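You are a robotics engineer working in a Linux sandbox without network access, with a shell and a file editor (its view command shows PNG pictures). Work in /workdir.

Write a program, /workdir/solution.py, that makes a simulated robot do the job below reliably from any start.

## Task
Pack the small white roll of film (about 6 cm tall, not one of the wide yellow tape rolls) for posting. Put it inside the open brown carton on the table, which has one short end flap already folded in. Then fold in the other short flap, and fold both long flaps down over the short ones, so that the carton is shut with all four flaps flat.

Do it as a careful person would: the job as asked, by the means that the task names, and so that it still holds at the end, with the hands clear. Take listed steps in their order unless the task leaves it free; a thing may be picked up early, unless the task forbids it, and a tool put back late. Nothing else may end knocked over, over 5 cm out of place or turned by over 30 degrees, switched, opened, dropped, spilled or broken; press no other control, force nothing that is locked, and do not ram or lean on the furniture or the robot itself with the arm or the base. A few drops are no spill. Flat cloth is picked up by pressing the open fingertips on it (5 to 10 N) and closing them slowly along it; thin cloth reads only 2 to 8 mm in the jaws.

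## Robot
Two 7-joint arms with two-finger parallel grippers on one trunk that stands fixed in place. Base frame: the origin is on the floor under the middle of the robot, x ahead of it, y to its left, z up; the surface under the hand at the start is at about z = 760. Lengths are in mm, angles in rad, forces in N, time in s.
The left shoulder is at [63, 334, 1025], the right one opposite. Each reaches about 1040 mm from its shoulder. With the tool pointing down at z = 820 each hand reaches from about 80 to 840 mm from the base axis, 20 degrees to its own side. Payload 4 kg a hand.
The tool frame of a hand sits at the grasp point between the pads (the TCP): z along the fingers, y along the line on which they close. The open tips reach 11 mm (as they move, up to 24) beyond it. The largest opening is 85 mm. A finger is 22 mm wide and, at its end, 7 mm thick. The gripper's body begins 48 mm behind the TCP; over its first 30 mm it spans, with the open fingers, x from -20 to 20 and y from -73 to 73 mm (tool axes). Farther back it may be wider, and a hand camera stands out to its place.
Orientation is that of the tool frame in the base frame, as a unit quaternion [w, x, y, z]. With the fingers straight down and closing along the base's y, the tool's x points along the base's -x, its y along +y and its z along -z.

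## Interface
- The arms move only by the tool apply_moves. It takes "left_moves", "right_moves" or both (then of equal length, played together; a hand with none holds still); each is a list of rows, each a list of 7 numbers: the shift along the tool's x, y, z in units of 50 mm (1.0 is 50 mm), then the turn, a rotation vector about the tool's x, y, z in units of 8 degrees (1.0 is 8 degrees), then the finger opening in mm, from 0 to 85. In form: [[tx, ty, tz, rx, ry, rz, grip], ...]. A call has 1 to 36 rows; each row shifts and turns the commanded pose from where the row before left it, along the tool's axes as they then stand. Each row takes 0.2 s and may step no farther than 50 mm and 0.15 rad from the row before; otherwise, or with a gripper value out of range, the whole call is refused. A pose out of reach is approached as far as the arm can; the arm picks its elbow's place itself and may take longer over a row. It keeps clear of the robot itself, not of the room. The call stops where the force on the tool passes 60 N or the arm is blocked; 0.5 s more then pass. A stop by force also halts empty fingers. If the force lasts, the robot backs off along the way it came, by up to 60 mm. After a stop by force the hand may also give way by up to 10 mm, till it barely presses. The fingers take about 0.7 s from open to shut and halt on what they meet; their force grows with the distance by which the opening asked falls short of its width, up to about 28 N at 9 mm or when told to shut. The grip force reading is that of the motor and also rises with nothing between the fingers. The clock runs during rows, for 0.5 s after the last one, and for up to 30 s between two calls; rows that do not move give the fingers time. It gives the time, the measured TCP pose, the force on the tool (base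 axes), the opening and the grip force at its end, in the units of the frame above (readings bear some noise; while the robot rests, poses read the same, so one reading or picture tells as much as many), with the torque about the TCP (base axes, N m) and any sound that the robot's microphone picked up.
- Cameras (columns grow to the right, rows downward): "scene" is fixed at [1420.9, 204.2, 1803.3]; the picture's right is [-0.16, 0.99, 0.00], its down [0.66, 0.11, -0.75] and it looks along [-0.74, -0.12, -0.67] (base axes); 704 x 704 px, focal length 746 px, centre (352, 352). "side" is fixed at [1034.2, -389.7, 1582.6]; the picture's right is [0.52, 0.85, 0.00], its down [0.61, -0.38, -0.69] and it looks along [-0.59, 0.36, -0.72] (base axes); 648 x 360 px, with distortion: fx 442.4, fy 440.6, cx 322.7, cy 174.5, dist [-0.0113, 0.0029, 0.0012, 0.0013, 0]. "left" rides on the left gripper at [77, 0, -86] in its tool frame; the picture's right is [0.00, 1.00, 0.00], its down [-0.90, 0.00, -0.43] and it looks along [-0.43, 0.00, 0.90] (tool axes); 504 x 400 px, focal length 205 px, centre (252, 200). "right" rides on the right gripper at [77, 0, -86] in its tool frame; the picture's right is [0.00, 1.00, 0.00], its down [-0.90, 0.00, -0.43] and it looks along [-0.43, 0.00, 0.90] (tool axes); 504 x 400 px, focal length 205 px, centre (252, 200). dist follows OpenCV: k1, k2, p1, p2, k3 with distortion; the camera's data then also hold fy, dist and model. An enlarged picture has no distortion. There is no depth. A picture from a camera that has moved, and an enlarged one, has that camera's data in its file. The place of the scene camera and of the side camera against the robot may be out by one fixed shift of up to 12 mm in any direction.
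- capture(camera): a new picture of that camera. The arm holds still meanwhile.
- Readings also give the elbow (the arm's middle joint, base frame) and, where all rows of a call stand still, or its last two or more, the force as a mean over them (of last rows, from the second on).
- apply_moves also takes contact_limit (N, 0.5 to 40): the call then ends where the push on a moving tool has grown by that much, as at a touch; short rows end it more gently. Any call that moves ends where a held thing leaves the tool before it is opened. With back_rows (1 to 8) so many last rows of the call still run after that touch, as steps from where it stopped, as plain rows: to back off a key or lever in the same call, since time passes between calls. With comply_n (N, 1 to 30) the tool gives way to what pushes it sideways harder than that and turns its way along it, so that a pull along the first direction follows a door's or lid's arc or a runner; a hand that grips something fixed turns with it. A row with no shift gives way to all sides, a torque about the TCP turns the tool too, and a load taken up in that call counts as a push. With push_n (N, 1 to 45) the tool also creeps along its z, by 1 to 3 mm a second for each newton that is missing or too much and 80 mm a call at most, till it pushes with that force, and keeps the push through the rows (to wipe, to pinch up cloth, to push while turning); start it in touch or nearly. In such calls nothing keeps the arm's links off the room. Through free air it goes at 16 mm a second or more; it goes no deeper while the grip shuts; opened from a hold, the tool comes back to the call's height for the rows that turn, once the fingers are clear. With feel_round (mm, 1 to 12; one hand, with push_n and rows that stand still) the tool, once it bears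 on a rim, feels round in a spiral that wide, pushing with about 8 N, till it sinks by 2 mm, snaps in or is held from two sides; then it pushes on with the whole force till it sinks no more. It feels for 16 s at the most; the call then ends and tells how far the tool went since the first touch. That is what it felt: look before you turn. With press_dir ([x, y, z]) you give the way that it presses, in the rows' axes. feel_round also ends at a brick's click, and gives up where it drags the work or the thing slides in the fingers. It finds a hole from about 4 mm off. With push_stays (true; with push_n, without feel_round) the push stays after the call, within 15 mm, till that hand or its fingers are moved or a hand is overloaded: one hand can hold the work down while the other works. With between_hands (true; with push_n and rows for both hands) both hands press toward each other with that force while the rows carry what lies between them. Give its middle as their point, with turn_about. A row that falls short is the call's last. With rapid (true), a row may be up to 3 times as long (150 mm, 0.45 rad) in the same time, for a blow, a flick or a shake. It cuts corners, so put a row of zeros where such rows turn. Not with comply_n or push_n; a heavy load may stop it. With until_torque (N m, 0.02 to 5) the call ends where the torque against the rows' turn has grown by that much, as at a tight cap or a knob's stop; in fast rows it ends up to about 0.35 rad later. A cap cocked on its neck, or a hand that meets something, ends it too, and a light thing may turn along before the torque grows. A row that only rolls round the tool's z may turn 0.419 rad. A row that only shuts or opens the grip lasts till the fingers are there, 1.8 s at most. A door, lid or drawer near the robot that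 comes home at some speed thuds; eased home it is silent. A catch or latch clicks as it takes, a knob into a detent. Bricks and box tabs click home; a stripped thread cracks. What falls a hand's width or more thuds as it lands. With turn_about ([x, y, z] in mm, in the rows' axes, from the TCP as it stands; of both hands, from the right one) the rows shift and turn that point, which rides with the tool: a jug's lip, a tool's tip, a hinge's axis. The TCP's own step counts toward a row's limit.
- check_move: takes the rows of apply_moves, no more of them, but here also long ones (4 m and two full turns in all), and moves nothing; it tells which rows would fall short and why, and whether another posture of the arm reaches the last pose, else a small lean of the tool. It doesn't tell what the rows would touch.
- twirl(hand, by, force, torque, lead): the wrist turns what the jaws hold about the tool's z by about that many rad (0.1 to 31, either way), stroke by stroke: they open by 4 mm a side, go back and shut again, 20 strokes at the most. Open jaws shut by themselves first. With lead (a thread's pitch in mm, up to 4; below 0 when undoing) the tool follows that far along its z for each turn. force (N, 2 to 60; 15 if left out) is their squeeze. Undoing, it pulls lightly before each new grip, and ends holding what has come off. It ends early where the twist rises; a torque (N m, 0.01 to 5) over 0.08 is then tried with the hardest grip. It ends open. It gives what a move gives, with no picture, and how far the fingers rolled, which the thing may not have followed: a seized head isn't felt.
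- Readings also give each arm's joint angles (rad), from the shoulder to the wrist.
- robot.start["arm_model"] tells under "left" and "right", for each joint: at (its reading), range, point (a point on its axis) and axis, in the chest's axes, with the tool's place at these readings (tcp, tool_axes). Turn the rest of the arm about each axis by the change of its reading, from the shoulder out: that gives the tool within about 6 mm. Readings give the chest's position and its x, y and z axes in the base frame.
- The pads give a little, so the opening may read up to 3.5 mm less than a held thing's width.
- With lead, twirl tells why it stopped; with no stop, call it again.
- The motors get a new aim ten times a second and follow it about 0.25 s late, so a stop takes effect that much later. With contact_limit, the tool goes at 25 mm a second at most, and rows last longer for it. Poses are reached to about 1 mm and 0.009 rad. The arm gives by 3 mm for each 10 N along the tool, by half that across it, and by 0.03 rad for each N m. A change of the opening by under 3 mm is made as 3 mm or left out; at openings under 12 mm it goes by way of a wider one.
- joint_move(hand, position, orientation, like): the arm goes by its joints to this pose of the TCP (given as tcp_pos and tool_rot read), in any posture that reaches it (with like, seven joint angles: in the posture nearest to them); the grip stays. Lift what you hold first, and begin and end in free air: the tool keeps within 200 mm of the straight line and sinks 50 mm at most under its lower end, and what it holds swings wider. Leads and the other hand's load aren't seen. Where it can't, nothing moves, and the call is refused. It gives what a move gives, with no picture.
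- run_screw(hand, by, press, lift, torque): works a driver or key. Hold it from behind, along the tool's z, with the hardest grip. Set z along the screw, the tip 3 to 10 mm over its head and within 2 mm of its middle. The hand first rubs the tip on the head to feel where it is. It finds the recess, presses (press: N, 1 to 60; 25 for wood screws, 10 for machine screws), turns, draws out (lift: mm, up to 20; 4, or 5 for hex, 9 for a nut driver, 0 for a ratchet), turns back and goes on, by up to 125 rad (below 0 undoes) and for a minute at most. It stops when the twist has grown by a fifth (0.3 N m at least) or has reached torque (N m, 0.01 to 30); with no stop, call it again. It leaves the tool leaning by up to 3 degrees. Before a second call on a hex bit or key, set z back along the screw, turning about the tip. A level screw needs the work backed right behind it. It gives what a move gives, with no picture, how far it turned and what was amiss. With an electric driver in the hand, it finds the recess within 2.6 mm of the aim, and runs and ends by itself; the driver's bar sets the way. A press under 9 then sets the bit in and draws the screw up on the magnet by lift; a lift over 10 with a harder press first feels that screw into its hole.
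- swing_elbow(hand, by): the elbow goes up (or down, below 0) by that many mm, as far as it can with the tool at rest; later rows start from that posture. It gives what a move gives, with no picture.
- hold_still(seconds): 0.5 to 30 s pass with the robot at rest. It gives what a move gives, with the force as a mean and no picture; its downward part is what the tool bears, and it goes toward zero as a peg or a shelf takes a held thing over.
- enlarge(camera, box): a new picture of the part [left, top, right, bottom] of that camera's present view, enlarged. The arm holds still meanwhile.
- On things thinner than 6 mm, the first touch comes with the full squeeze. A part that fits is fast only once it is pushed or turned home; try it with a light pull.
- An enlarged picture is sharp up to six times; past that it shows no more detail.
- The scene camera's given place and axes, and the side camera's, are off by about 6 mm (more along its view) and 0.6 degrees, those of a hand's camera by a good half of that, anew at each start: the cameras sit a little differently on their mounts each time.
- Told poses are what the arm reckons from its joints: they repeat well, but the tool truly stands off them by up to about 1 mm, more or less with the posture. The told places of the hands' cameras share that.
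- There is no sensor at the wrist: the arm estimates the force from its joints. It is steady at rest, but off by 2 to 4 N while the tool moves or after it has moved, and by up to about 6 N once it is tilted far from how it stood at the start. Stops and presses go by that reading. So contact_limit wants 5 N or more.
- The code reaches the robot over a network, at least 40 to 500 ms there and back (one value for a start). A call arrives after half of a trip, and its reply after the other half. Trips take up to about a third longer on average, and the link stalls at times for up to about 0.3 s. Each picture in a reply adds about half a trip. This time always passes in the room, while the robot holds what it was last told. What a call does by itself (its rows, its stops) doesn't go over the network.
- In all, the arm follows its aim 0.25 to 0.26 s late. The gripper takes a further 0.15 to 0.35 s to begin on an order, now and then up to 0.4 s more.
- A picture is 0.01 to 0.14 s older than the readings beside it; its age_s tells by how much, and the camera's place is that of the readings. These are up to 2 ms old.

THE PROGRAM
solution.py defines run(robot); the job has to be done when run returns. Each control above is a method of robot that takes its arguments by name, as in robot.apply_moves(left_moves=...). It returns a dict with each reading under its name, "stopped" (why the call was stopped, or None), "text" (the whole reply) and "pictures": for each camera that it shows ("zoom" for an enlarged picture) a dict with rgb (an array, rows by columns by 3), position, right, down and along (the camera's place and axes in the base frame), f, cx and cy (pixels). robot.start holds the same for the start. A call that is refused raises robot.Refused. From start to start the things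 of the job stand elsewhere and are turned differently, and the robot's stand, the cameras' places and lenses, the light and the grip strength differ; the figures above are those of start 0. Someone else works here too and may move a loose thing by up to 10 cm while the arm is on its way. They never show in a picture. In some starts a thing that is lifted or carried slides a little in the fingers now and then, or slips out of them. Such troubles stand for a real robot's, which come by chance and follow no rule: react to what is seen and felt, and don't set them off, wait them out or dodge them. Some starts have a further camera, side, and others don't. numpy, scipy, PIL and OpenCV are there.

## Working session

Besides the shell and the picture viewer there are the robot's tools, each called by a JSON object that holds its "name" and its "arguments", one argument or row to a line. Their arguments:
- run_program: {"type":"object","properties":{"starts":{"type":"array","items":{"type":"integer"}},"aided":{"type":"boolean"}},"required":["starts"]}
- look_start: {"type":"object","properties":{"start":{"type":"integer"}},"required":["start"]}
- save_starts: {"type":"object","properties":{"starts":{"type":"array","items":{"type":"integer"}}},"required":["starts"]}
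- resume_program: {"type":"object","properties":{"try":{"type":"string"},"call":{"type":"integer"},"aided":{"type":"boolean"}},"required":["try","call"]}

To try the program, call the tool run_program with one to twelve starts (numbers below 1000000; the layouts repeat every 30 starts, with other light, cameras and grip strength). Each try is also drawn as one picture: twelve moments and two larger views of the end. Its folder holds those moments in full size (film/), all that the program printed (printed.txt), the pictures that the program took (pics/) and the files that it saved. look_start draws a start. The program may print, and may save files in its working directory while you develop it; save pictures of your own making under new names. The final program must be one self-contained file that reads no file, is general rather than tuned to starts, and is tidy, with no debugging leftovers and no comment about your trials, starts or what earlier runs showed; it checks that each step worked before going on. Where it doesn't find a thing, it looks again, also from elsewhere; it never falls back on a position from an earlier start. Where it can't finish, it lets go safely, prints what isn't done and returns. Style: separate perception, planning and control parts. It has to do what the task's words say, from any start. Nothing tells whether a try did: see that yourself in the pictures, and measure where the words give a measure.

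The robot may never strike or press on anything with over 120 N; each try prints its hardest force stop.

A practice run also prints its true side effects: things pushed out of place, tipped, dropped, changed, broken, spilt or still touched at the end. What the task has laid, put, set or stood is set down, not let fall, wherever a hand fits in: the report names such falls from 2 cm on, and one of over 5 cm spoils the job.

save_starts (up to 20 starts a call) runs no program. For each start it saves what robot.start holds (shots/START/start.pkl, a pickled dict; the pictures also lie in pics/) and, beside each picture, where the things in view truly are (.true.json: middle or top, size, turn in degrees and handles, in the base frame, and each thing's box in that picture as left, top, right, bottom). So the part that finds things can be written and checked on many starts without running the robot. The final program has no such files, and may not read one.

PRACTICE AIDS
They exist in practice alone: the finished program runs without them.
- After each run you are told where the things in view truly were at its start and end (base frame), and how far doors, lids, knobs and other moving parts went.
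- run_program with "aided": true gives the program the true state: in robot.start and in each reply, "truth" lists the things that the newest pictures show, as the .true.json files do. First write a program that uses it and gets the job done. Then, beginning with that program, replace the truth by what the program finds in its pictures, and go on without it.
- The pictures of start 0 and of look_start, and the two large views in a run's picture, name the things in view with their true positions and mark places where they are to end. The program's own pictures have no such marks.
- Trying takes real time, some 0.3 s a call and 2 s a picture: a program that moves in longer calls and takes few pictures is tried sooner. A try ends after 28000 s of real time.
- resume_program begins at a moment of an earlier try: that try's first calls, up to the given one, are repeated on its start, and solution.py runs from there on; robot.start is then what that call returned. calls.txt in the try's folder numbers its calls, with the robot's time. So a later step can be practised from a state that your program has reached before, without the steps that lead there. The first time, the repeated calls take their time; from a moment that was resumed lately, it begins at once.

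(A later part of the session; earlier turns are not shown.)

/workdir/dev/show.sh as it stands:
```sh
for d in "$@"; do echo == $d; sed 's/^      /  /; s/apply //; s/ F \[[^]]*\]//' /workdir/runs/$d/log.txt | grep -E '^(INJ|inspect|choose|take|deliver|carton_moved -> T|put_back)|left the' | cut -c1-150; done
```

```bash
cd /workdir; f(){ sed 's/^      /  /; s/apply //' runs/$1/log.txt; }; f 027_start0 | sed -n '/INJECT/,/plan_fold/p' | grep -v search_roll | cut -c1-200 | head -90
```

```text
INJECT left 0.8 0.75 [ 474. -205. 1050.]
deliver -> False (0.1s)
  33 82.2 left [473.0, -205.4, 1080.1] w 40.1 0.1 F [-0.6, -0.2, -1.2] ([458.0, -194.0, 795.0], 90)  
  34 joint 87.3 left [283.3, 612.3, 1180.3] w 40.1 0.1 F [1.4, 0.0, -0.6] ([458.0, -194.0, 795.0], 90)  
  35 pic scene 14 ([458.0, -194.0, 795.0], 90, -136.0)
  36 pic side 15 ([458.0, -194.0, 795.0], 90, -136.0)
  37 joint 90.9 right [360.2, -237.1, 1148.8] w 85.3 0.0 F [0.6, -0.9, -0.8] ([458.0, -194.0, 795.0], 90)  
  38 pic right 16 ([458.0, -194.0, 795.0], 90, -136.0)
measure_carton -> Carton(408,-222,118,[-90.   6.   4.   6.]) (2.1s)
locate_carton -> None (2.2s)
  39 joint 94.5 right [425.0, -219.7, 1079.4] w 85.3 0.0 F [-0.3, -1.3, -1.5] ([458.0, -194.0, 795.0], 90)  
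  40 95.7 right [423.8, -220.4, 1007.3] w 85.3 0.1 F [0.0, -0.2, -1.8] ([458.0, -194.0, 795.0], 90)  
  41 pic right 17 ([458.0, -194.0, 795.0], 90, -136.0)
  42 98.3 right [476.3, -363.9, 1005.3] w 85.3 0.1 F [-0.5, -0.2, -1.5] ([458.0, -194.0, 795.0], 90)  
  43 pic right 18 ([458.0, -194.0, 795.0], 90, -136.0)
best_of_pair -> [0.69, Roll[ 458.6 -192.4  797.1]L135] (0.9s)
inspect -> [0.69, Roll[ 458.6 -192.4  797.1]L135] (2.4s)
find_roll -> Roll[ 458.6 -192.4  797.1]L135 (2.4s)
choose_grasp -> [right, Pose[ 459. -192.  798.]lean16, None] (0.9s)
  44 102.1 right [476.5, -363.4, 1080.6] w 85.3 0.1 F [0.4, -1.4, -1.7] ([458.0, -194.0, 795.0], 90)  
  45 joint 107.2 right [458.6, -192.1, 1080.0] w 85.3 0.1 F [1.8, -1.0, -1.9] ([458.0, -194.0, 795.0], 90)  
  46 108.6 right [459.7, -192.4, 967.8] w 85.3 0.0 F [1.0, -0.4, -1.4] ([458.0, -194.0, 795.0], 90)  
  47 109.7 right [459.5, -192.5, 968.0] w 85.3 0.0 F [1.2, -0.4, -1.5] ([458.0, -194.0, 795.0], 90)  
  48 pic right 19 ([458.0, -194.0, 795.0], 90, -136.0)
track_roll -> Roll[ 463.4 -205.6  763. ]L134 (0.2s)
  49 115.2 right [464.1, -205.3, 856.9] w 85.3 0.1 F [0.7, 0.5, 0.2] ([458.0, -194.0, 795.0], 90)  
  50 pic right 20 ([458.0, -194.0, 795.0], 90, -136.0)
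track_roll -> Roll[ 468.  -206.4  769. ]L125 (0.3s)
  51 116.7 right [468.0, -205.5, 848.3] w 85.3 0.0 F [0.3, -0.4, -1.4] ([458.0, -194.0, 795.0], 90)  
  52 119.7 right [467.9, -206.8, 793.3] w 85.3 0.3 F [0.3, -0.3, 0.1] ([458.0, -194.0, 795.0], 90)  
close_in -> Roll[ 468.  -206.4  769. ]L125 (0.5s)
  53 121.4 right [468.7, -207.2, 794.5] w 58.1 27.9 F [0.1, 0.3, 3.9] ([457.0, -192.0, 794.0], 90)  
take -> Roll[ 468.  -206.4  789.7]L125 (0.5s)
  54 124.5 right [469.3, -207.1, 1039.3] w 58.1 27.6 F [-0.2, -1.0, -2.1] ([458.0, -192.0, 1039.0], 90)  
  55 127.7 right [468.5, -249.5, 1039.2] w 58.1 27.7 F [-0.8, 0.9, -1.1] ([481.0, -236.0, 1039.0], 90)  
  56 130.8 right [432.4, -270.2, 1039.8] w 58.1 28.2 F [2.0, -0.7, -0.3] ([448.0, -281.0, 1039.0], 91)  
  57 pic right 21 ([448.0, -281.0, 1039.0], 91, 57.0)
carton_moved -> True (0.1s)
  58 131.8 right [433.4, -270.4, 1040.6] w 58.1 27.9 F [0.6, 0.4, -0.9] ([449.0, -281.0, 1040.0], 90)  
  59 134.9 right [468.6, -249.4, 1039.9] w 58.1 28.1 F [-0.1, -0.9, -1.5] ([481.0, -236.0, 1039.0], 91)  
  60 138.1 right [468.5, -206.8, 1039.6] w 58.1 27.9 F [0.7, -1.0, -1.8] ([457.0, -192.0, 1039.0], 90)  
  61 140.5 right [468.6, -208.4, 848.9] w 58.1 28.0 F [0.2, 0.8, -2.2] ([457.0, -194.0, 849.0], 91)  
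  62 145.3 right [468.9, -208.7, 794.7] w 57.5 27.5 F [-0.1, -1.0, -0.4] ([458.0, -194.0, 795.0], 90) stopped in row 21 (right hand): the force on the tool changed by as mu 
  63 146.5 right [468.9, -208.8, 794.7] w 57.5 27.8 F [0.3, -0.9, -0.3] ([458.0, -194.0, 794.0], 90) stopped in row 3 (right hand): the force on the tool changed by as muc 
  64 147.7 right [469.0, -208.7, 794.7] w 57.5 27.9 F [0.2, -0.8, -0.1] ([458.0, -194.0, 794.0], 90)  
  65 149.4 right [468.9, -208.7, 794.7] w 76.8 0.2 F [1.0, -0.4, -0.7] ([458.0, -193.0, 795.0], 90)  
  66 151.0 right [469.0, -209.2, 865.3] w 76.8 0.1 F [1.0, 0.1, -0.3] ([458.0, -193.0, 795.0], 90)  
set_down -> True (0.0s)
put_back -> None (0.0s)
deliver -> False (0.3s)
  67 153.1 right [468.0, -209.5, 1079.7] w 76.8 0.1 F [0.6, 0.1, -1.9] ([458.0, -193.0, 795.0], 90)  
  68 joint 159.9 right [283.3, -612.2, 1179.6] w 76.8 0.0 F [0.5, -0.3, 1.0] ([458.0, -193.0, 795.0], 90)  
  69 pic scene 22 ([458.0, -193.0, 795.0], 90, -144.0)
  70 pic side 23 ([458.0, -193.0, 795.0], 90, -144.0)
  71 joint 163.9 right [359.0, -237.1, 1148.5] w 76.8 0.1 F [-0.1, -0.8, -0.9] ([458.0, -193.0, 795.0], 90)  
  72 165.4 right [359.3, -237.3, 1148.0] w 85.3 0.1 F [-0.3, 0.1, -2.1] ([458.0, -193.0, 795.0], 90)  
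  73 pic right 24 ([458.0, -193.0, 795.0], 90, -144.0)
measure_carton -> Carton(409,-220,119,[-90.   6.   2.  24.]) (2.0s)
locate_carton -> None (2.1s)
  74 joint 169.0 right [421.0, -222.9, 1079.5] w 85.3 0.0 F [0.9, -0.3, 0.4] ([458.0, -193.0, 795.0], 90)  
  75 170.2 right [420.5, -224.2, 1006.5] w 85.3 0.1 F [0.6, 0.5, -0.6] ([458.0, -193.0, 795.0], 90)  
  76 pic right 25 ([458.0, -193.0, 795.0], 90, -144.0)
  77 172.9 right [475.7, -361.6, 1007.1] w 85.3 0.0 F [0.6, -1.5, -0.9] ([458.0, -193.0, 795.0], 90)  
  78 pic right 26 ([458.0, -193.0, 795.0], 90, -144.0)
best_of_pair -> [0.79, Roll[ 457.8 -192.   796. ]L125] (0.5s)
inspect -> [0.79, Roll[ 457.8 -192.   796. ]L125] (1.6s)
find_roll -> Roll[ 457.8 -192.   796. ]L125 (1.6s)
choose_grasp -> [right, Pose[ 458. -192.  798.]lean16, None] (1.0s)
  79 177.2 right [476.8, -363.0, 1079.8] w 85.3 0.0 F [-0.2, -0.4, -1.7] ([458.0, -193.0, 795.0], 90)  
  80 joint 182.3 right [458.6, -192.4, 1079.9] w 85.3 0.2 F [1.4, -1.4, -1.6] ([458.0, -193.0, 795.0], 90)  
  81 183.7 right [457.8, -191.2, 967.9] w 85.3 0.1 F [0.6, -0.1, -0.7] ([458.0, -193.0, 795.0], 90)  
  82 184.8 right [457.7, -191.3, 968.1] w 85.3 0.1 F [0.9, -0.6, -1.3] ([458.0, -193.0, 795.0], 90)  
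  83 pic right 27 ([458.0, -193.0, 795.0], 90, -144.0)
track_roll -> Roll[ 459.4 -192.3  794. ]L125 (0.2s)
  84 190.1 right [459.8, -191.6, 862.4] w 85.3 0.2 F [0.2, -1.7, -1.2] ([458.0, -193.0, 795.0], 90)  
  85 pic right 28 ([458.0, -193.0, 795.0], 90, -144.0)
track_roll -> Roll[ 459.4 -193.3  794.9]L126 (0.2s)
  86 191.3 right [459.3, -193.1, 852.5] w 85.3 0.1 F [1.0, 0.4, -2.0] ([458.0, -193.0, 795.0], 90)  
  87 194.1 right [459.5, -193.3, 797.7] w 85.3 0.1 F [-0.9, -0.9, -1.4] ([458.0, -193.0, 795.0], 90)  
close_in -> Roll[ 459.4 -193.3  794.9]L126 (0.5s)
  88 195.9 right [459.7, -193.3, 797.7] w 56.8 28.0 F [-0.4, -1.2, -2.5] ([460.0, -192.0, 794.0], 90)  
take -> Roll[ 459.4 -193.3  794.7]L126 (0.5s)
  89 199.1 right [459.5, -193.4, 1040.5] w 56.8 28.0 F [0.6, -0.9, -2.8] ([460.0, -193.0, 1038.0], 90)  
  90 202.6 right [459.9, -259.9, 1040.0] w 56.8 28.5 F [-0.2, -0.2, -2.3] ([459.0, -259.0, 1037.0], 90)  
  91 205.3 right [391.8, -291.4, 1040.2] w 56.8 27.7 F [2.1, -0.2, -2.3] ([391.0, -292.0, 1037.0], 90)  
carton_moved -> False (0.0s)
  92 207.7 right [391.9, -292.8, 852.3] w 56.8 27.7 F [3.4, -0.9, 1.2] ([391.0, -293.0, 849.0], 90)  
  93 212.6 right [392.3, -292.7, 797.5] w 56.8 28.0 F [2.9, -1.2, 1.4] ([391.0, -293.0, 794.0], 90) stopped in row 22 (right hand): the force on the tool changed by as mu 
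  94 213.8 right [392.4, -292.7, 797.4] w 56.8 27.7 F [2.7, -1.5, 1.5] ([391.0, -293.0, 794.0], 90) stopped in row 3 (right hand): the force on the tool changed by as muc 
  95 214.9 right [392.4, -292.7, 797.4] w 56.8 28.1 F [2.8, -1.3, 1.1] ([391.0, -293.0, 794.0], 90)  
```

```bash
cd /workdir; sh dev/show.sh 027_start3 027_start8 027_start11 027_start20 027_start25 027_start28 | grep -v ^inspect; echo; for d in runs/*/; do n=$(grep -c 'left the tool' $d/calls.txt $d/log.txt 2>/dev/null | awk -F: '{s=($2>s)?$2:s} END{print s}'); [ "$n" -gt 0 ] && echo -n "$(basename $d):$n "; done; echo; ls runs | sed 's/.*start//' | sort -n | uniq -c | awk '{printf "%s(%s) ",$2,$1}'
```

```text
== 027_start3
choose_grasp -> [left, Pose[774. 412. 807.]lean16, [600. -35. 760.]] (0.6s)
take -> Roll[773.  412.8 792. ]S (0.6s)
deliver -> True (0.0s)
choose_grasp -> [right, Pose[607. -38. 807.]lean0, None] (0.4s)
take -> Roll[607.8 -38.3 792. ]S (0.6s)
INJECT right 0.9654999686172143 0.0 [ 585. -422. 1050.]
deliver -> False (0.3s)
choose_grasp -> [right, Pose[ 580. -433.  812.]lean0, None] (0.5s)
take -> Roll[ 580.1 -433.4  797. ]S (0.6s)
deliver -> True (0.5s)
== 027_start8
choose_grasp -> [left, Pose[828. 317. 807.]lean24, [595. -85. 760.]] (0.3s)
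take -> Roll[828.2 316.9 792. ]S (0.5s)
deliver -> True (0.0s)
choose_grasp -> [right, Pose[597. -81. 807.]lean0, None] (0.1s)
take -> Roll[594.7 -83.  792. ]S (0.6s)
INJECT right 0.62453593334802 0.0 [ 561. -424. 1050.]
deliver -> False (0.0s)
choose_grasp -> [right, Pose[ 579. -397.  812.]lean8, None] (1.3s)
take -> None (0.5s)
choose_grasp -> [right, Pose[ 579. -397.  812.]lean8, None] (1.0s)
take -> Roll[ 578.7 -398.3  797. ]S (0.4s)
deliver -> True (0.5s)
== 027_start11
choose_grasp -> [left, Pose[826. 269. 807.]lean24, [ 650. -145.  760.]] (0.5s)
take -> Roll[825.7 268.1 792. ]S (0.6s)
  31 76.8 left [825.0, 256.2, 917.6] w 40.6 0.0 ([828.0, 264.0, 792.0], 0) stopped in row 1 (left hand): the held thing left the tool; the comman 
deliver -> False (0.0s)
choose_grasp -> [left, Pose[826. 268. 807.]lean24, [ 645. -145.  760.]] (0.6s)
take -> Roll[825.4 266.8 792. ]S (0.5s)
  61 136.1 left [826.0, 266.4, 895.5] w 40.2 0.1 ([825.0, 260.0, 792.0], 0) stopped in row 5 (left hand): the held thing left the tool; the comman 
deliver -> False (0.0s)
choose_grasp -> [left, Pose[823. 264. 807.]lean32, [ 665. -150.  760.]] (0.5s)
take -> Roll[822.8 263.5 792. ]S (0.6s)
deliver -> True (0.0s)
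choose_grasp -> [right, Pose[ 668. -150.  807.]lean0, None] (0.3s)
take -> Roll[ 666.8 -151.5  792. ]S (0.6s)
  118 251.1 right [667.4, -150.7, 911.2] w 40.6 0.2 ([694.0, -197.0, 791.0], 87) stopped in row 6 (right hand): the held thing left the tool; the comm
deliver -> False (0.3s)
choose_grasp -> [right, Pose[ 692. -193.  793.]lean8, None] (0.6s)
take -> Roll[ 691.9 -191.9  789.7]L123 (0.4s)
deliver -> True (0.4s)
== 027_start20
choose_grasp -> [left, Pose[778. 214. 807.]lean16, [480. -85. 760.]] (1.0s)
take -> Roll[778.  213.9 792. ]S (0.6s)
deliver -> True (0.0s)
choose_grasp -> [right, Pose[482. -88. 824.]lean0, None] (0.4s)
take -> Roll[484.1 -86.3 792. ]S (0.6s)
INJECT right 0.889109661602095 0.0 [ 486. -419. 1040.]
deliver -> False (0.3s)
choose_grasp -> [right, Pose[ 507. -424.  812.]lean0, None] (0.4s)
take -> Roll[ 509.8 -423.6  797. ]S (0.6s)
deliver -> True (0.4s)
== 027_start25
choose_grasp -> [left, Pose[780. 314. 807.]lean24, [450. -80. 760.]] (0.5s)
take -> Roll[780.5 313.9 792. ]S (0.6s)
  31 86.3 left [781.7, 200.4, 918.3] w 40.3 0.1 ([778.0, 246.0, 792.0], 1) stopped in row 6 (left hand): the held thing left the tool; the comman 
deliver -> False (0.0s)
choose_grasp -> [left, Pose[780. 245. 807.]lean24, [450. -80. 760.]] (0.6s)
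take -> Roll[781.1 245.3 792. ]S (0.5s)
deliver -> True (0.0s)
choose_grasp -> [right, Pose[448. -79. 807.]lean0, None] (0.3s)
take -> None (0.3s)
choose_grasp -> [right, Pose[ 409. -127.  807.]lean8, None] (0.4s)
take -> Roll[ 408.6 -126.8  792. ]S (0.6s)
  102 239.9 right [409.0, -126.3, 889.2] w 40.3 0.0 ([410.0, -137.0, 791.0], 0) stopped in row 5 (right hand): the held thing left the tool; the comma
deliver -> False (0.2s)
choose_grasp -> [right, Pose[ 411. -137.  807.]lean0, [480.  25. 760.]] (1.6s)
take -> Roll[ 409.5 -136.2  792. ]S (0.5s)
  130 297.4 right [480.8, -28.6, 916.4] w 40.0 0.1 ([484.0, -71.0, 791.0], 0) stopped in row 7 (right hand): the held thing left the tool; the comma 
deliver -> False (0.0s)
choose_grasp -> [right, Pose[485. -70. 807.]lean0, None] (0.2s)
take -> Roll[484.9 -70.  792. ]S (0.6s)
deliver -> True (0.3s)
== 027_start28
choose_grasp -> [left, Pose[777. 315. 807.]lean16, [500. -90. 760.]] (0.7s)
take -> Roll[777.1 314.9 792. ]S (0.6s)
deliver -> True (0.0s)
choose_grasp -> [right, Pose[500. -91. 807.]lean8, None] (0.5s)
take -> Roll[498.3 -92.6 792. ]S (0.5s)
INJECT right 0.7299499379199266 0.0 [ 649. -316. 1050.]
deliver -> False (0.2s)
choose_grasp -> [right, Pose[ 651. -315.  812.]lean8, None] (0.7s)
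take -> Roll[ 648.7 -316.   797. ]S (0.5s)
deliver -> True (0.4s)

006_start10:1 006_start11:2 007_start20:2 008_start19:1 008_start24:1 010_start11:3 010_start7:1 011_start69:1 011_start7:1 011_start73:2 011_start76:2 012_start79:1 012_start81:4 013_start92:2 014_start70:2 015_start79:1 015_start82:3 016_start41:1 016_start43:2 020_start114:2 020_start123:1 024_start12:2 024_start7:1 026_start16:4 027_start11:3 027_start25:3 
0(5) 1(2) 2(3) 3(2) 4(1) 5(1) 6(1) 7(4) 8(2) 9(2) 10(2) 11(3) 12(2) 13(1) 14(2) 15(1) 16(2) 17(3) 18(1) 19(1) 20(3) 21(2) 22(2) 23(1) 24(2) 25(3) 26(1) 27(2) 28(2) 29(3) 33(2) 36(2) 40(1) 41(1) 42(1) 43(1) 44(1) 45(1) 46(1) 47(1) 48(1) 49(1) 50(2) 51(1) 52(1) 53(1) 54(2) 55(3) 56(1) 57(1) 58(1) 59(1) 60(1) 61(1) 62(1) 63(1) 64(1) 65(1) 66(1) 68(1) 69(2) 70(2) 71(1) 72(1) 73(1) 74(1) 75(1) 76(1) 77(2) 78(1) 79(2) 80(2) 81(1) 82(3) 83(1) 84(1) 85(1) 86(1) 88(1) 89(1) 90(1) 91(1) 92(1) 94(1) 95(3) 96(3) 100(1) 101(1) 102(1) 103(1) 104(1) 105(1) 106(2) 107(1) 108(1) 109(1) 110(1) 111(1) 112(1) 113(1) 114(3) 115(1) 116(1) 117(1) 118(1) 119(1) 120(1) 121(1) 122(1) 123(2) 124(1) 125(1) 126(1) 127(1) 128(1) 129(1) bash: [: : integer expected
bash: [: : integer expected
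bash: [: : integer expected
bash: [: : integer expected
bash: [: : integer expected
bash: [: : integer expected
bash: [: : integer expected
bash: [: : integer expected
bash: [: : integer expected
bash: [: : integer expected
bash: [: : integer expected
bash: [: : integer expected
bash: [: : integer expected
bash: [: : integer expected
bash: [: : integer expected
bash: [: : integer expected
bash: [: : integer expected
bash: [: : integer expected
bash: [: : integer expected
bash: [: : integer expected
bash: [: : integer expected
bash: [: : integer expected
bash: [: : integer expected
bash: [: : integer expected
bash: [: : integer expected
bash: [: : integer expected
bash: [: : integer expected
bash: [: : integer expected
bash: [: : integer expected
bash: [: : integer expected
bash: [: : integer expected
bash: [: : integer expected
bash: [: : integer expected
bash: [: : integer expected
bash: [: : integer expected
bash: [: : integer expected
bash: [: : integer expected
bash: [: : integer expected
bash: [: : integer expected
bash: [: : integer expected
bash: [: : integer expected
bash: [: : integer expected
bash: [: : integer expected
bash: [: : integer expected
bash: [: : integer expected
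bash: [: : integer expected
bash: [: : integer expected
bash: [: : integer expected
bash: [: : integer expected
bash: [: : integer expected
bash: [: : integer expected
bash: [: : integer expected
bash: [: : integer expected
bash: [: : integer expected
bash: [: : integer expected
bash: [: : integer expected
bash: [: : integer expected
bash: [: : integer expected
bash: [: : integer expected
bash: [: : integer expected
bash: [: : integer expected
bash: [: : integer expected
bash: [: : integer expected
bash: [: : integer expected
bash: [: : integer expected
bash: [: : integer expected
bash: [: : integer expected
bash: [: : integer expected
bash: [: : integer expected
bash: [: : integer expected
bash: [: : integer expected
bash: [: : integer expected
bash: [: : integer expected
bash: [: : integer expected
bash: [: : integer expected
bash: [: : integer expected
bash: [: : integer expected
bash: [: : integer expected
bash: [: : integer expected
bash: [: : integer expected
bash: [: : integer expected
bash: [: : integer expected
bash: [: : integer expected
bash: [: : integer expected
bash: [: : integer expected
bash: [: : integer expected
bash: [: : integer expected
bash: [: : integer expected
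bash: [: : integer expected
bash: [: : integer expected
bash: [: : integer expected
bash: [: : integer expected
bash: [: : integer expected
bash: [: : integer expected
bash: [: : integer expected
bash: [: : integer expected
bash: [: : integer expected
bash: [: : integer expected
bash: [: : integer expected
bash: [: : integer expected
bash: [: : integer expected
bash: [: : integer expected
bash: [: : integer expected
bash: [: : integer expected
bash: [: : integer expected
bash: [: : integer expected
bash: [: : integer expected
bash: [: : integer expected
bash: [: : integer expected
bash: [: : integer expected
bash: [: : integer expected
bash: [: : integer expected
bash: [: : integer expected
bash: [: : integer expected
bash: [: : integer expected
bash: [: : integer expected
bash: [: : integer expected
bash: [: : integer expected
bash: [: : integer expected
bash: [: : integer expected
bash: [: : integer expected
bash: [: : integer expected
bash: [: : integer expected
bash: [: : integer expected
bash: [: : integer expected
bash: [: : integer expected
bash: [: : integer expected
bash: [: : integer expected
bash: [: : integer expected
bash: [: : integer expected
bash: [: : integer expected
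bash: [: : integer expected
bash: [: : integer expected
bash: [: : integer expected
bash: [: : integer expected
bash: [: : integer expected
bash: [: : integer expected
bash: [: : integer expected
bash: [: : integer expected
bash: [: : integer expected
bash: [: : integer expected
bash: [: : integer expected
bash: [: : integer expected
```

```bash
cd /workdir; f(){ sed 's/^      /  /; s/apply //' runs/$1/log.txt; }; f 027_start0 | sed -n '/^  95 214/,$p' | grep -v search_roll | cut -c1-210 | head -130
```

```text
  95 214.9 right [392.4, -292.7, 797.4] w 56.8 28.1 F [2.8, -1.3, 1.1] ([391.0, -293.0, 794.0], 90)  
  96 216.5 right [392.4, -292.6, 797.5] w 76.2 0.1 F [2.6, -1.1, 1.0] ([391.0, -293.0, 795.0], 90)  
  97 218.0 right [391.8, -292.6, 866.9] w 76.2 0.1 F [1.1, -0.4, -0.7] ([391.0, -293.0, 795.0], 90)  
set_down -> True (0.0s)
deliver -> True (0.3s)
  98 220.2 right [392.2, -292.9, 1080.8] w 76.2 0.1 F [2.2, -1.2, -0.7] ([391.0, -293.0, 795.0], 90)  
  99 joint 224.2 right [341.7, -298.4, 1080.3] w 76.2 0.0 F [0.6, -0.5, -1.4] ([391.0, -293.0, 795.0], 90)  
  100 226.1 right [342.3, -298.7, 1007.0] w 76.2 0.1 F [-0.5, -1.1, -0.2] ([391.0, -293.0, 795.0], 90)  
  101 227.5 right [342.7, -298.9, 1006.0] w 85.3 0.0 F [-0.3, 0.1, -0.5] ([391.0, -293.0, 795.0], 90)  
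  102 pic right 29 ([391.0, -293.0, 795.0], 90, -11.0)
  103 229.8 right [341.1, -126.7, 1006.3] w 85.3 0.0 F [0.1, 0.9, -0.9] ([391.0, -293.0, 795.0], 90)  
  104 pic right 30 ([391.0, -293.0, 795.0], 90, -11.0)
best_of_pair -> [0.78, Roll[ 391.2 -291.5  793.1]L79] (0.6s)
inspect -> [0.78, Roll[ 391.2 -291.5  793.1]L79] (1.4s)
find_roll -> Roll[ 391.2 -291.5  793.1]L79 (1.4s)
  105 232.7 right [341.2, -126.3, 1079.6] w 84.7 0.0 F [-1.8, 0.6, -0.7] ([391.0, -293.0, 795.0], 90)  
  106 joint 236.4 right [283.3, -611.8, 1179.4] w 85.3 0.1 F [0.6, 1.3, 0.8] ([391.0, -293.0, 795.0], 90)  
  107 pic scene 31 ([391.0, -293.0, 795.0], 90, -11.0)
  108 pic side 32 ([391.0, -293.0, 795.0], 90, -11.0)
  109 joint 239.8 right [361.3, -234.9, 1148.0] w 85.3 0.1 F [-0.2, -0.6, -0.1] ([391.0, -293.0, 795.0], 90)  
  110 pic right 33 ([391.0, -293.0, 795.0], 90, -11.0)
measure_carton -> Carton(410,-221,119,[-90.   6.   2.  24.]) (1.5s)
locate_carton -> None (1.6s)
plan_fold -> [Pose[ 520. -418.  958.]lean0, Pose[ 496. -374.  958.]lean0, Pose[ 489. -361.  959.]lean0, Pose[ 481. -348.  958.]lean0] (0.0s)
  111 243.4 right [361.5, -235.2, 1148.0] w 0.0 22.5 F [-0.1, -0.7, 0.1] ([391.0, -293.0, 795.0], 90)  
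  112 joint 245.7 right [520.3, -417.5, 1079.3] w 0.0 22.7 F [0.6, 1.8, 0.4] ([391.0, -293.0, 795.0], 90)  
  113 pic right 34 ([391.0, -293.0, 795.0], 90, -11.0)
carton_moved -> False (0.1s)
  114 251.6 right [520.7, -417.3, 959.4] w 0.0 22.3 F [0.6, 0.5, 0.5] ([391.0, -293.0, 795.0], 90)  
  115 259.5 right [449.0, -290.0, 919.9] w 0.0 22.2 F [1.6, -0.9, 1.2] ([391.0, -293.0, 795.0], 90)  
  116 262.6 right [440.5, -273.8, 867.5] w 0.0 22.1 F [-0.1, -1.4, -0.8] ([391.0, -293.0, 795.0], 90)  
  117 264.8 right [439.8, -273.9, 857.7] w 0.0 18.3 F [0.4, -1.2, 1.1] ([391.0, -293.0, 795.0], 90) stopped in row 8 (right hand): the force on the tool changed by as muc 
  118 266.0 right [439.9, -273.8, 857.7] w 0.0 17.6 F [-0.4, -1.2, 1.0] ([391.0, -293.0, 795.0], 90) stopped in row 3 (right hand): the force on the tool changed by as muc 
fold -> None (0.1s)
  119 268.2 right [438.4, -273.9, 1080.4] w 0.0 22.4 F [0.1, 0.4, -0.4] ([391.0, -293.0, 795.0], 90)  
  120 joint 271.4 right [283.3, -611.4, 1180.0] w 0.0 23.1 F [0.4, 1.0, -0.8] ([391.0, -293.0, 795.0], 90)  
  121 pic scene 35 ([391.0, -293.0, 795.0], 90, -11.0)
  122 pic side 36 ([391.0, -293.0, 795.0], 90, -11.0)
  123 joint 275.4 right [361.7, -235.8, 1147.8] w 0.0 22.5 F [0.4, -1.6, -0.7] ([391.0, -293.0, 795.0], 90)  
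  124 277.6 right [361.7, -235.7, 1147.8] w 85.3 0.1 F [0.3, -1.5, -0.6] ([391.0, -293.0, 795.0], 90)  
  125 pic right 37 ([391.0, -293.0, 795.0], 90, -11.0)
measure_carton -> Carton(407,-216,119,[-90. -90.   2.  24.]) (1.7s)
locate_carton -> None (1.8s)
plan_fold -> [Pose[ 254. -301.  964.]lean0, Pose[ 285. -284.  964.]lean0, Pose[ 297. -277.  965.]lean0, Pose[ 310. -270.  963.]lean0] (0.0s)
  126 281.5 right [361.7, -235.7, 1147.8] w 0.0 21.2 F [0.4, -1.3, -0.5] ([391.0, -293.0, 795.0], 90)  
  127 joint 282.9 right [253.2, -300.8, 1079.5] w 0.0 21.1 F [0.5, -0.3, 1.3] ([391.0, -293.0, 795.0], 90)  
  128 pic right 38 ([391.0, -293.0, 795.0], 90, -11.0)
carton_moved -> False (0.1s)
  129 288.4 right [254.1, -301.1, 964.7] w 0.0 20.5 F [0.9, -1.2, 0.1] ([391.0, -293.0, 795.0], 90)  
  130 296.1 right [376.6, -232.9, 891.4] w 0.0 21.2 F [0.0, 0.1, 0.2] ([462.0, -257.0, 795.0], 90)  
  131 297.5 right [379.6, -231.1, 873.0] w 0.0 20.9 F [0.2, -2.0, 1.7] ([468.0, -254.0, 795.0], 90)  
  132 300.5 right [379.1, -231.1, 850.9] w 0.0 20.3 F [0.3, -0.2, 0.4] ([471.0, -253.0, 795.0], 90)  
fold -> None (0.1s)
  133 302.6 right [378.8, -230.7, 1080.0] w 0.0 20.6 F [0.0, -1.2, -1.1] ([471.0, -253.0, 795.0], 90)  
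  134 joint 306.2 right [283.6, -611.6, 1180.2] w 0.0 20.3 F [0.1, 1.7, -1.9] ([471.0, -253.0, 795.0], 90)  
  135 pic scene 39 ([471.0, -253.0, 795.0], 90, -18.0)
  136 pic side 40 ([471.0, -253.0, 795.0], 90, -18.0)
  137 joint 310.2 right [358.7, -231.5, 1148.1] w 0.0 21.5 F [0.0, -0.6, -0.6] ([471.0, -253.0, 795.0], 90)  
  138 312.1 right [358.8, -231.8, 1148.3] w 85.3 0.0 F [-0.2, -0.8, -0.9] ([471.0, -253.0, 795.0], 90)  
  139 pic right 41 ([471.0, -253.0, 795.0], 90, -18.0)
measure_carton -> Carton(507,-176,112,[-90. -90. -12.  24.]) (1.8s)
  140 joint 315.6 right [460.3, -192.1, 1147.8] w 85.3 0.1 F [0.1, -0.2, -2.8] ([471.0, -253.0, 795.0], 90)  
  141 pic right 42 ([471.0, -253.0, 795.0], 90, -18.0)
measure_carton -> Carton(501,-179,112,[-90. -90. -14.  24.]) (1.5s)
locate_carton -> None (3.4s)
plan_fold -> [Pose[ 367. -233.  973.]lean0, Pose[ 399. -220.  965.]lean0, Pose[ 409. -216.  962.]lean0, Pose[ 420. -211.  957.]lean0] (0.0s)
  142 319.1 right [460.0, -192.2, 1147.8] w 0.0 23.3 F [1.0, -0.4, -2.4] ([471.0, -253.0, 795.0], 90)  
  143 joint 320.4 right [366.8, -232.9, 1079.7] w 0.0 22.2 F [1.8, -0.7, 0.9] ([471.0, -253.0, 795.0], 90)  
  144 pic right 43 ([471.0, -253.0, 795.0], 90, -18.0)
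carton_moved -> False (0.1s)
  145 325.5 right [366.9, -232.9, 974.2] w 0.0 22.5 F [1.8, -0.8, -0.9] ([471.0, -253.0, 795.0], 90)  
  146 333.2 right [468.8, -190.9, 891.7] w 0.0 18.5 F [0.3, -1.3, 1.7] ([547.0, -224.0, 795.0], 90)  
  147 334.8 right [471.3, -190.3, 872.4] w 0.0 22.1 F [1.2, -0.4, 0.3] ([553.0, -222.0, 795.0], 90)  
  148 337.7 right [472.5, -190.0, 855.7] w 0.0 22.2 F [1.5, -1.9, 0.1] ([556.0, -222.0, 795.0], 90) stopped in row 11 (right hand): the force on the tool changed by as mu 
  149 339.0 right [472.5, -190.5, 855.7] w 0.0 22.4 F [2.0, -1.3, 1.9] ([556.0, -222.0, 795.0], 90) stopped in row 3 (right hand): the force on the tool changed by as muc 
fold -> None (0.1s)
  150 341.2 right [473.0, -189.2, 1079.4] w 0.0 22.4 F [0.4, -1.4, -1.0] ([556.0, -222.0, 795.0], 90)  
  151 joint 345.0 right [283.3, -611.4, 1179.4] w 0.0 22.4 F [1.3, -0.3, 0.4] ([556.0, -222.0, 795.0], 90)  
  152 pic scene 44 ([556.0, -222.0, 795.0], 90, -24.0)
  153 pic side 45 ([556.0, -222.0, 795.0], 90, -24.0)
  154 joint 348.7 right [453.3, -194.6, 1148.2] w 0.0 22.3 F [1.0, -0.8, -1.7] ([556.0, -222.0, 795.0], 90)  
  155 350.8 right [453.3, -194.8, 1148.2] w 84.7 0.1 F [1.0, -1.1, -1.5] ([556.0, -222.0, 795.0], 90)  
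  156 pic right 46 ([556.0, -222.0, 795.0], 90, -24.0)
measure_carton -> Carton(604,-149,106,[-90. -45. -14.  24.]) (1.4s)
  157 joint 354.1 right [556.0, -164.2, 1147.5] w 84.7 0.1 F [-1.8, -0.2, -1.5] ([556.0, -222.0, 795.0], 90)  
  158 pic right 47 ([556.0, -222.0, 795.0], 90, -24.0)
measure_carton -> Carton(601,-152,106,[-90. -45. -14.  24.]) (1.2s)
locate_carton -> None (2.8s)
plan_fold -> [Pose[ 631. -258.  960.]lean0, Pose[ 624. -234.  936.]lean0, Pose[ 623. -230.  930.]lean0, Pose[ 622. -226.  924.]lean0] (0.0s)
  159 357.5 right [555.8, -164.4, 1147.6] w 0.0 22.5 F [-1.6, -0.3, -1.6] ([556.0, -222.0, 795.0], 90)  
  160 joint 359.4 right [631.0, -258.0, 1080.1] w 0.0 22.6 F [0.6, -0.1, -1.5] ([556.0, -222.0, 795.0], 90)  
  161 pic right 48 ([556.0, -222.0, 795.0], 90, -24.0)
carton_moved -> False (0.1s)
  162 364.9 right [631.2, -257.1, 959.6] w 0.0 22.7 F [0.8, -0.2, 0.5] ([556.0, -222.0, 795.0], 90)  
  163 371.2 right [618.0, -212.0, 867.1] w 0.0 23.0 F [0.2, -1.6, 1.5] ([556.0, -222.0, 795.0], 90)  
  164 373.4 right [617.6, -211.1, 858.0] w 0.0 18.0 F [1.3, 0.2, 2.8] ([557.0, -222.0, 795.0], 90) stopped in row 8 (right hand): the force on the tool changed by as muc 
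  165 374.8 right [617.5, -211.1, 858.0] w 0.0 18.2 F [0.9, 1.1, 1.6] ([557.0, -222.0, 795.0], 90) stopped in row 4 (right hand): the force on the tool changed by as muc 
fold -> None (0.1s)
  166 377.0 right [616.8, -211.2, 1079.5] w 0.0 22.2 F [0.8, 0.3, -1.5] ([557.0, -222.0, 795.0], 90)  
  167 joint 380.6 right [283.4, -611.5, 1180.0] w 0.0 22.5 F [1.0, 1.1, 0.0] ([557.0, -222.0, 795.0], 90)  
  168 pic scene 49 ([557.0, -222.0, 795.0], 90, -24.0)
  169 pic side 50 ([557.0, -222.0, 795.0], 90, -24.0)
  170 joint 384.4 right [553.1, -167.6, 1147.2] w 0.0 22.6 F [0.5, -0.4, -0.9] ([557.0, -222.0, 795.0], 90)  
  171 386.5 right [553.0, -167.9, 1148.2] w 84.7 0.0 F [0.2, 0.0, -0.5] ([557.0, -222.0, 795.0], 90)  
  172 pic right 51 ([557.0, -222.0, 795.0], 90, -24.0)
measure_carton -> Carton(600,-151,106,[-90. -90. -14.  24.]) (1.1s)
locate_carton -> None (1.2s)
plan_fold -> [Pose[ 462. -190.  973.]lean0, Pose[ 494. -180.  965.]lean0, Pose[ 506. -177.  962.]lean0, Pose[ 516. -174.  957.]lean0] (0.0s)
  173 390.1 right [553.0, -167.9, 1148.2] w 0.0 22.1 F [0.2, 0.1, -0.4] ([557.0, -222.0, 795.0], 90)  
  174 joint 391.3 right [461.8, -189.3, 1079.9] w 0.0 22.7 F [2.1, 0.6, -0.5] ([557.0, -222.0, 795.0], 90)  
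  175 pic right 52 ([557.0, -222.0, 795.0], 90, -24.0)
carton_moved -> False (0.1s)
  176 396.4 right [461.9, -188.6, 973.5] w 0.0 22.4 F [1.0, -1.0, 0.4] ([557.0, -222.0, 795.0], 90)  
  177 404.2 right [567.9, -159.8, 888.9] w 0.0 23.2 F [-0.6, 0.5, 2.0] ([636.0, -197.0, 795.0], 90)  
  178 405.5 right [569.9, -159.1, 873.2] w 0.0 22.7 F [-0.4, 1.2, 2.1] ([641.0, -195.0, 795.0], 90)  
  179 407.4 right [568.7, -159.0, 865.7] w 0.0 22.9 F [-1.0, -0.3, 0.6] ([641.0, -195.0, 795.0], 90) stopped in row 6 (right hand): the force on the tool changed by as muc 
  180 408.6 right [568.7, -159.0, 865.6] w 0.0 22.8 F [-3.2, -0.2, 1.4] ([641.0, -194.0, 795.0], 90) stopped in row 4 (right hand): the force on the tool changed by as muc 
fold -> None (0.1s)
  181 410.8 right [569.3, -160.3, 1080.1] w 0.0 22.9 F [0.8, 1.0, -0.8] ([641.0, -194.0, 795.0], 90)  
  182 joint 414.6 right [283.7, -611.4, 1179.3] w 0.0 22.6 F [1.9, -0.6, -0.5] ([641.0, -194.0, 795.0], 90)  
  183 pic scene 53 ([641.0, -194.0, 795.0], 90, -33.0)
  184 pic side 54 ([641.0, -194.0, 795.0], 90, -33.0)
  185 joint 418.4 right [552.8, -165.9, 1147.6] w 0.0 22.4 F [0.8, -0.6, -1.3] ([641.0, -194.0, 795.0], 90)  
  186 420.6 right [552.8, -166.1, 1147.8] w 85.3 0.0 F [1.0, -0.7, -1.2] ([641.0, -194.0, 795.0], 90)  
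  187 pic right 55 ([641.0, -194.0, 795.0], 90, -33.0)
measure_carton -> Carton(702,-129,98,[-48. -52. -19.  26.]) (1.3s)
  188 joint 424.0 right [654.2, -143.6, 1148.0] w 85.3 0.0 F [0.4, 0.3, -0.7] ([641.0, -194.0, 795.0], 90)  
  189 pic right 56 ([641.0, -194.0, 795.0], 90, -33.0)
measure_carton -> Carton(698,-133,97,[-48. -52. -17.  26.]) (1.3s)
locate_carton -> None (2.7s)
```

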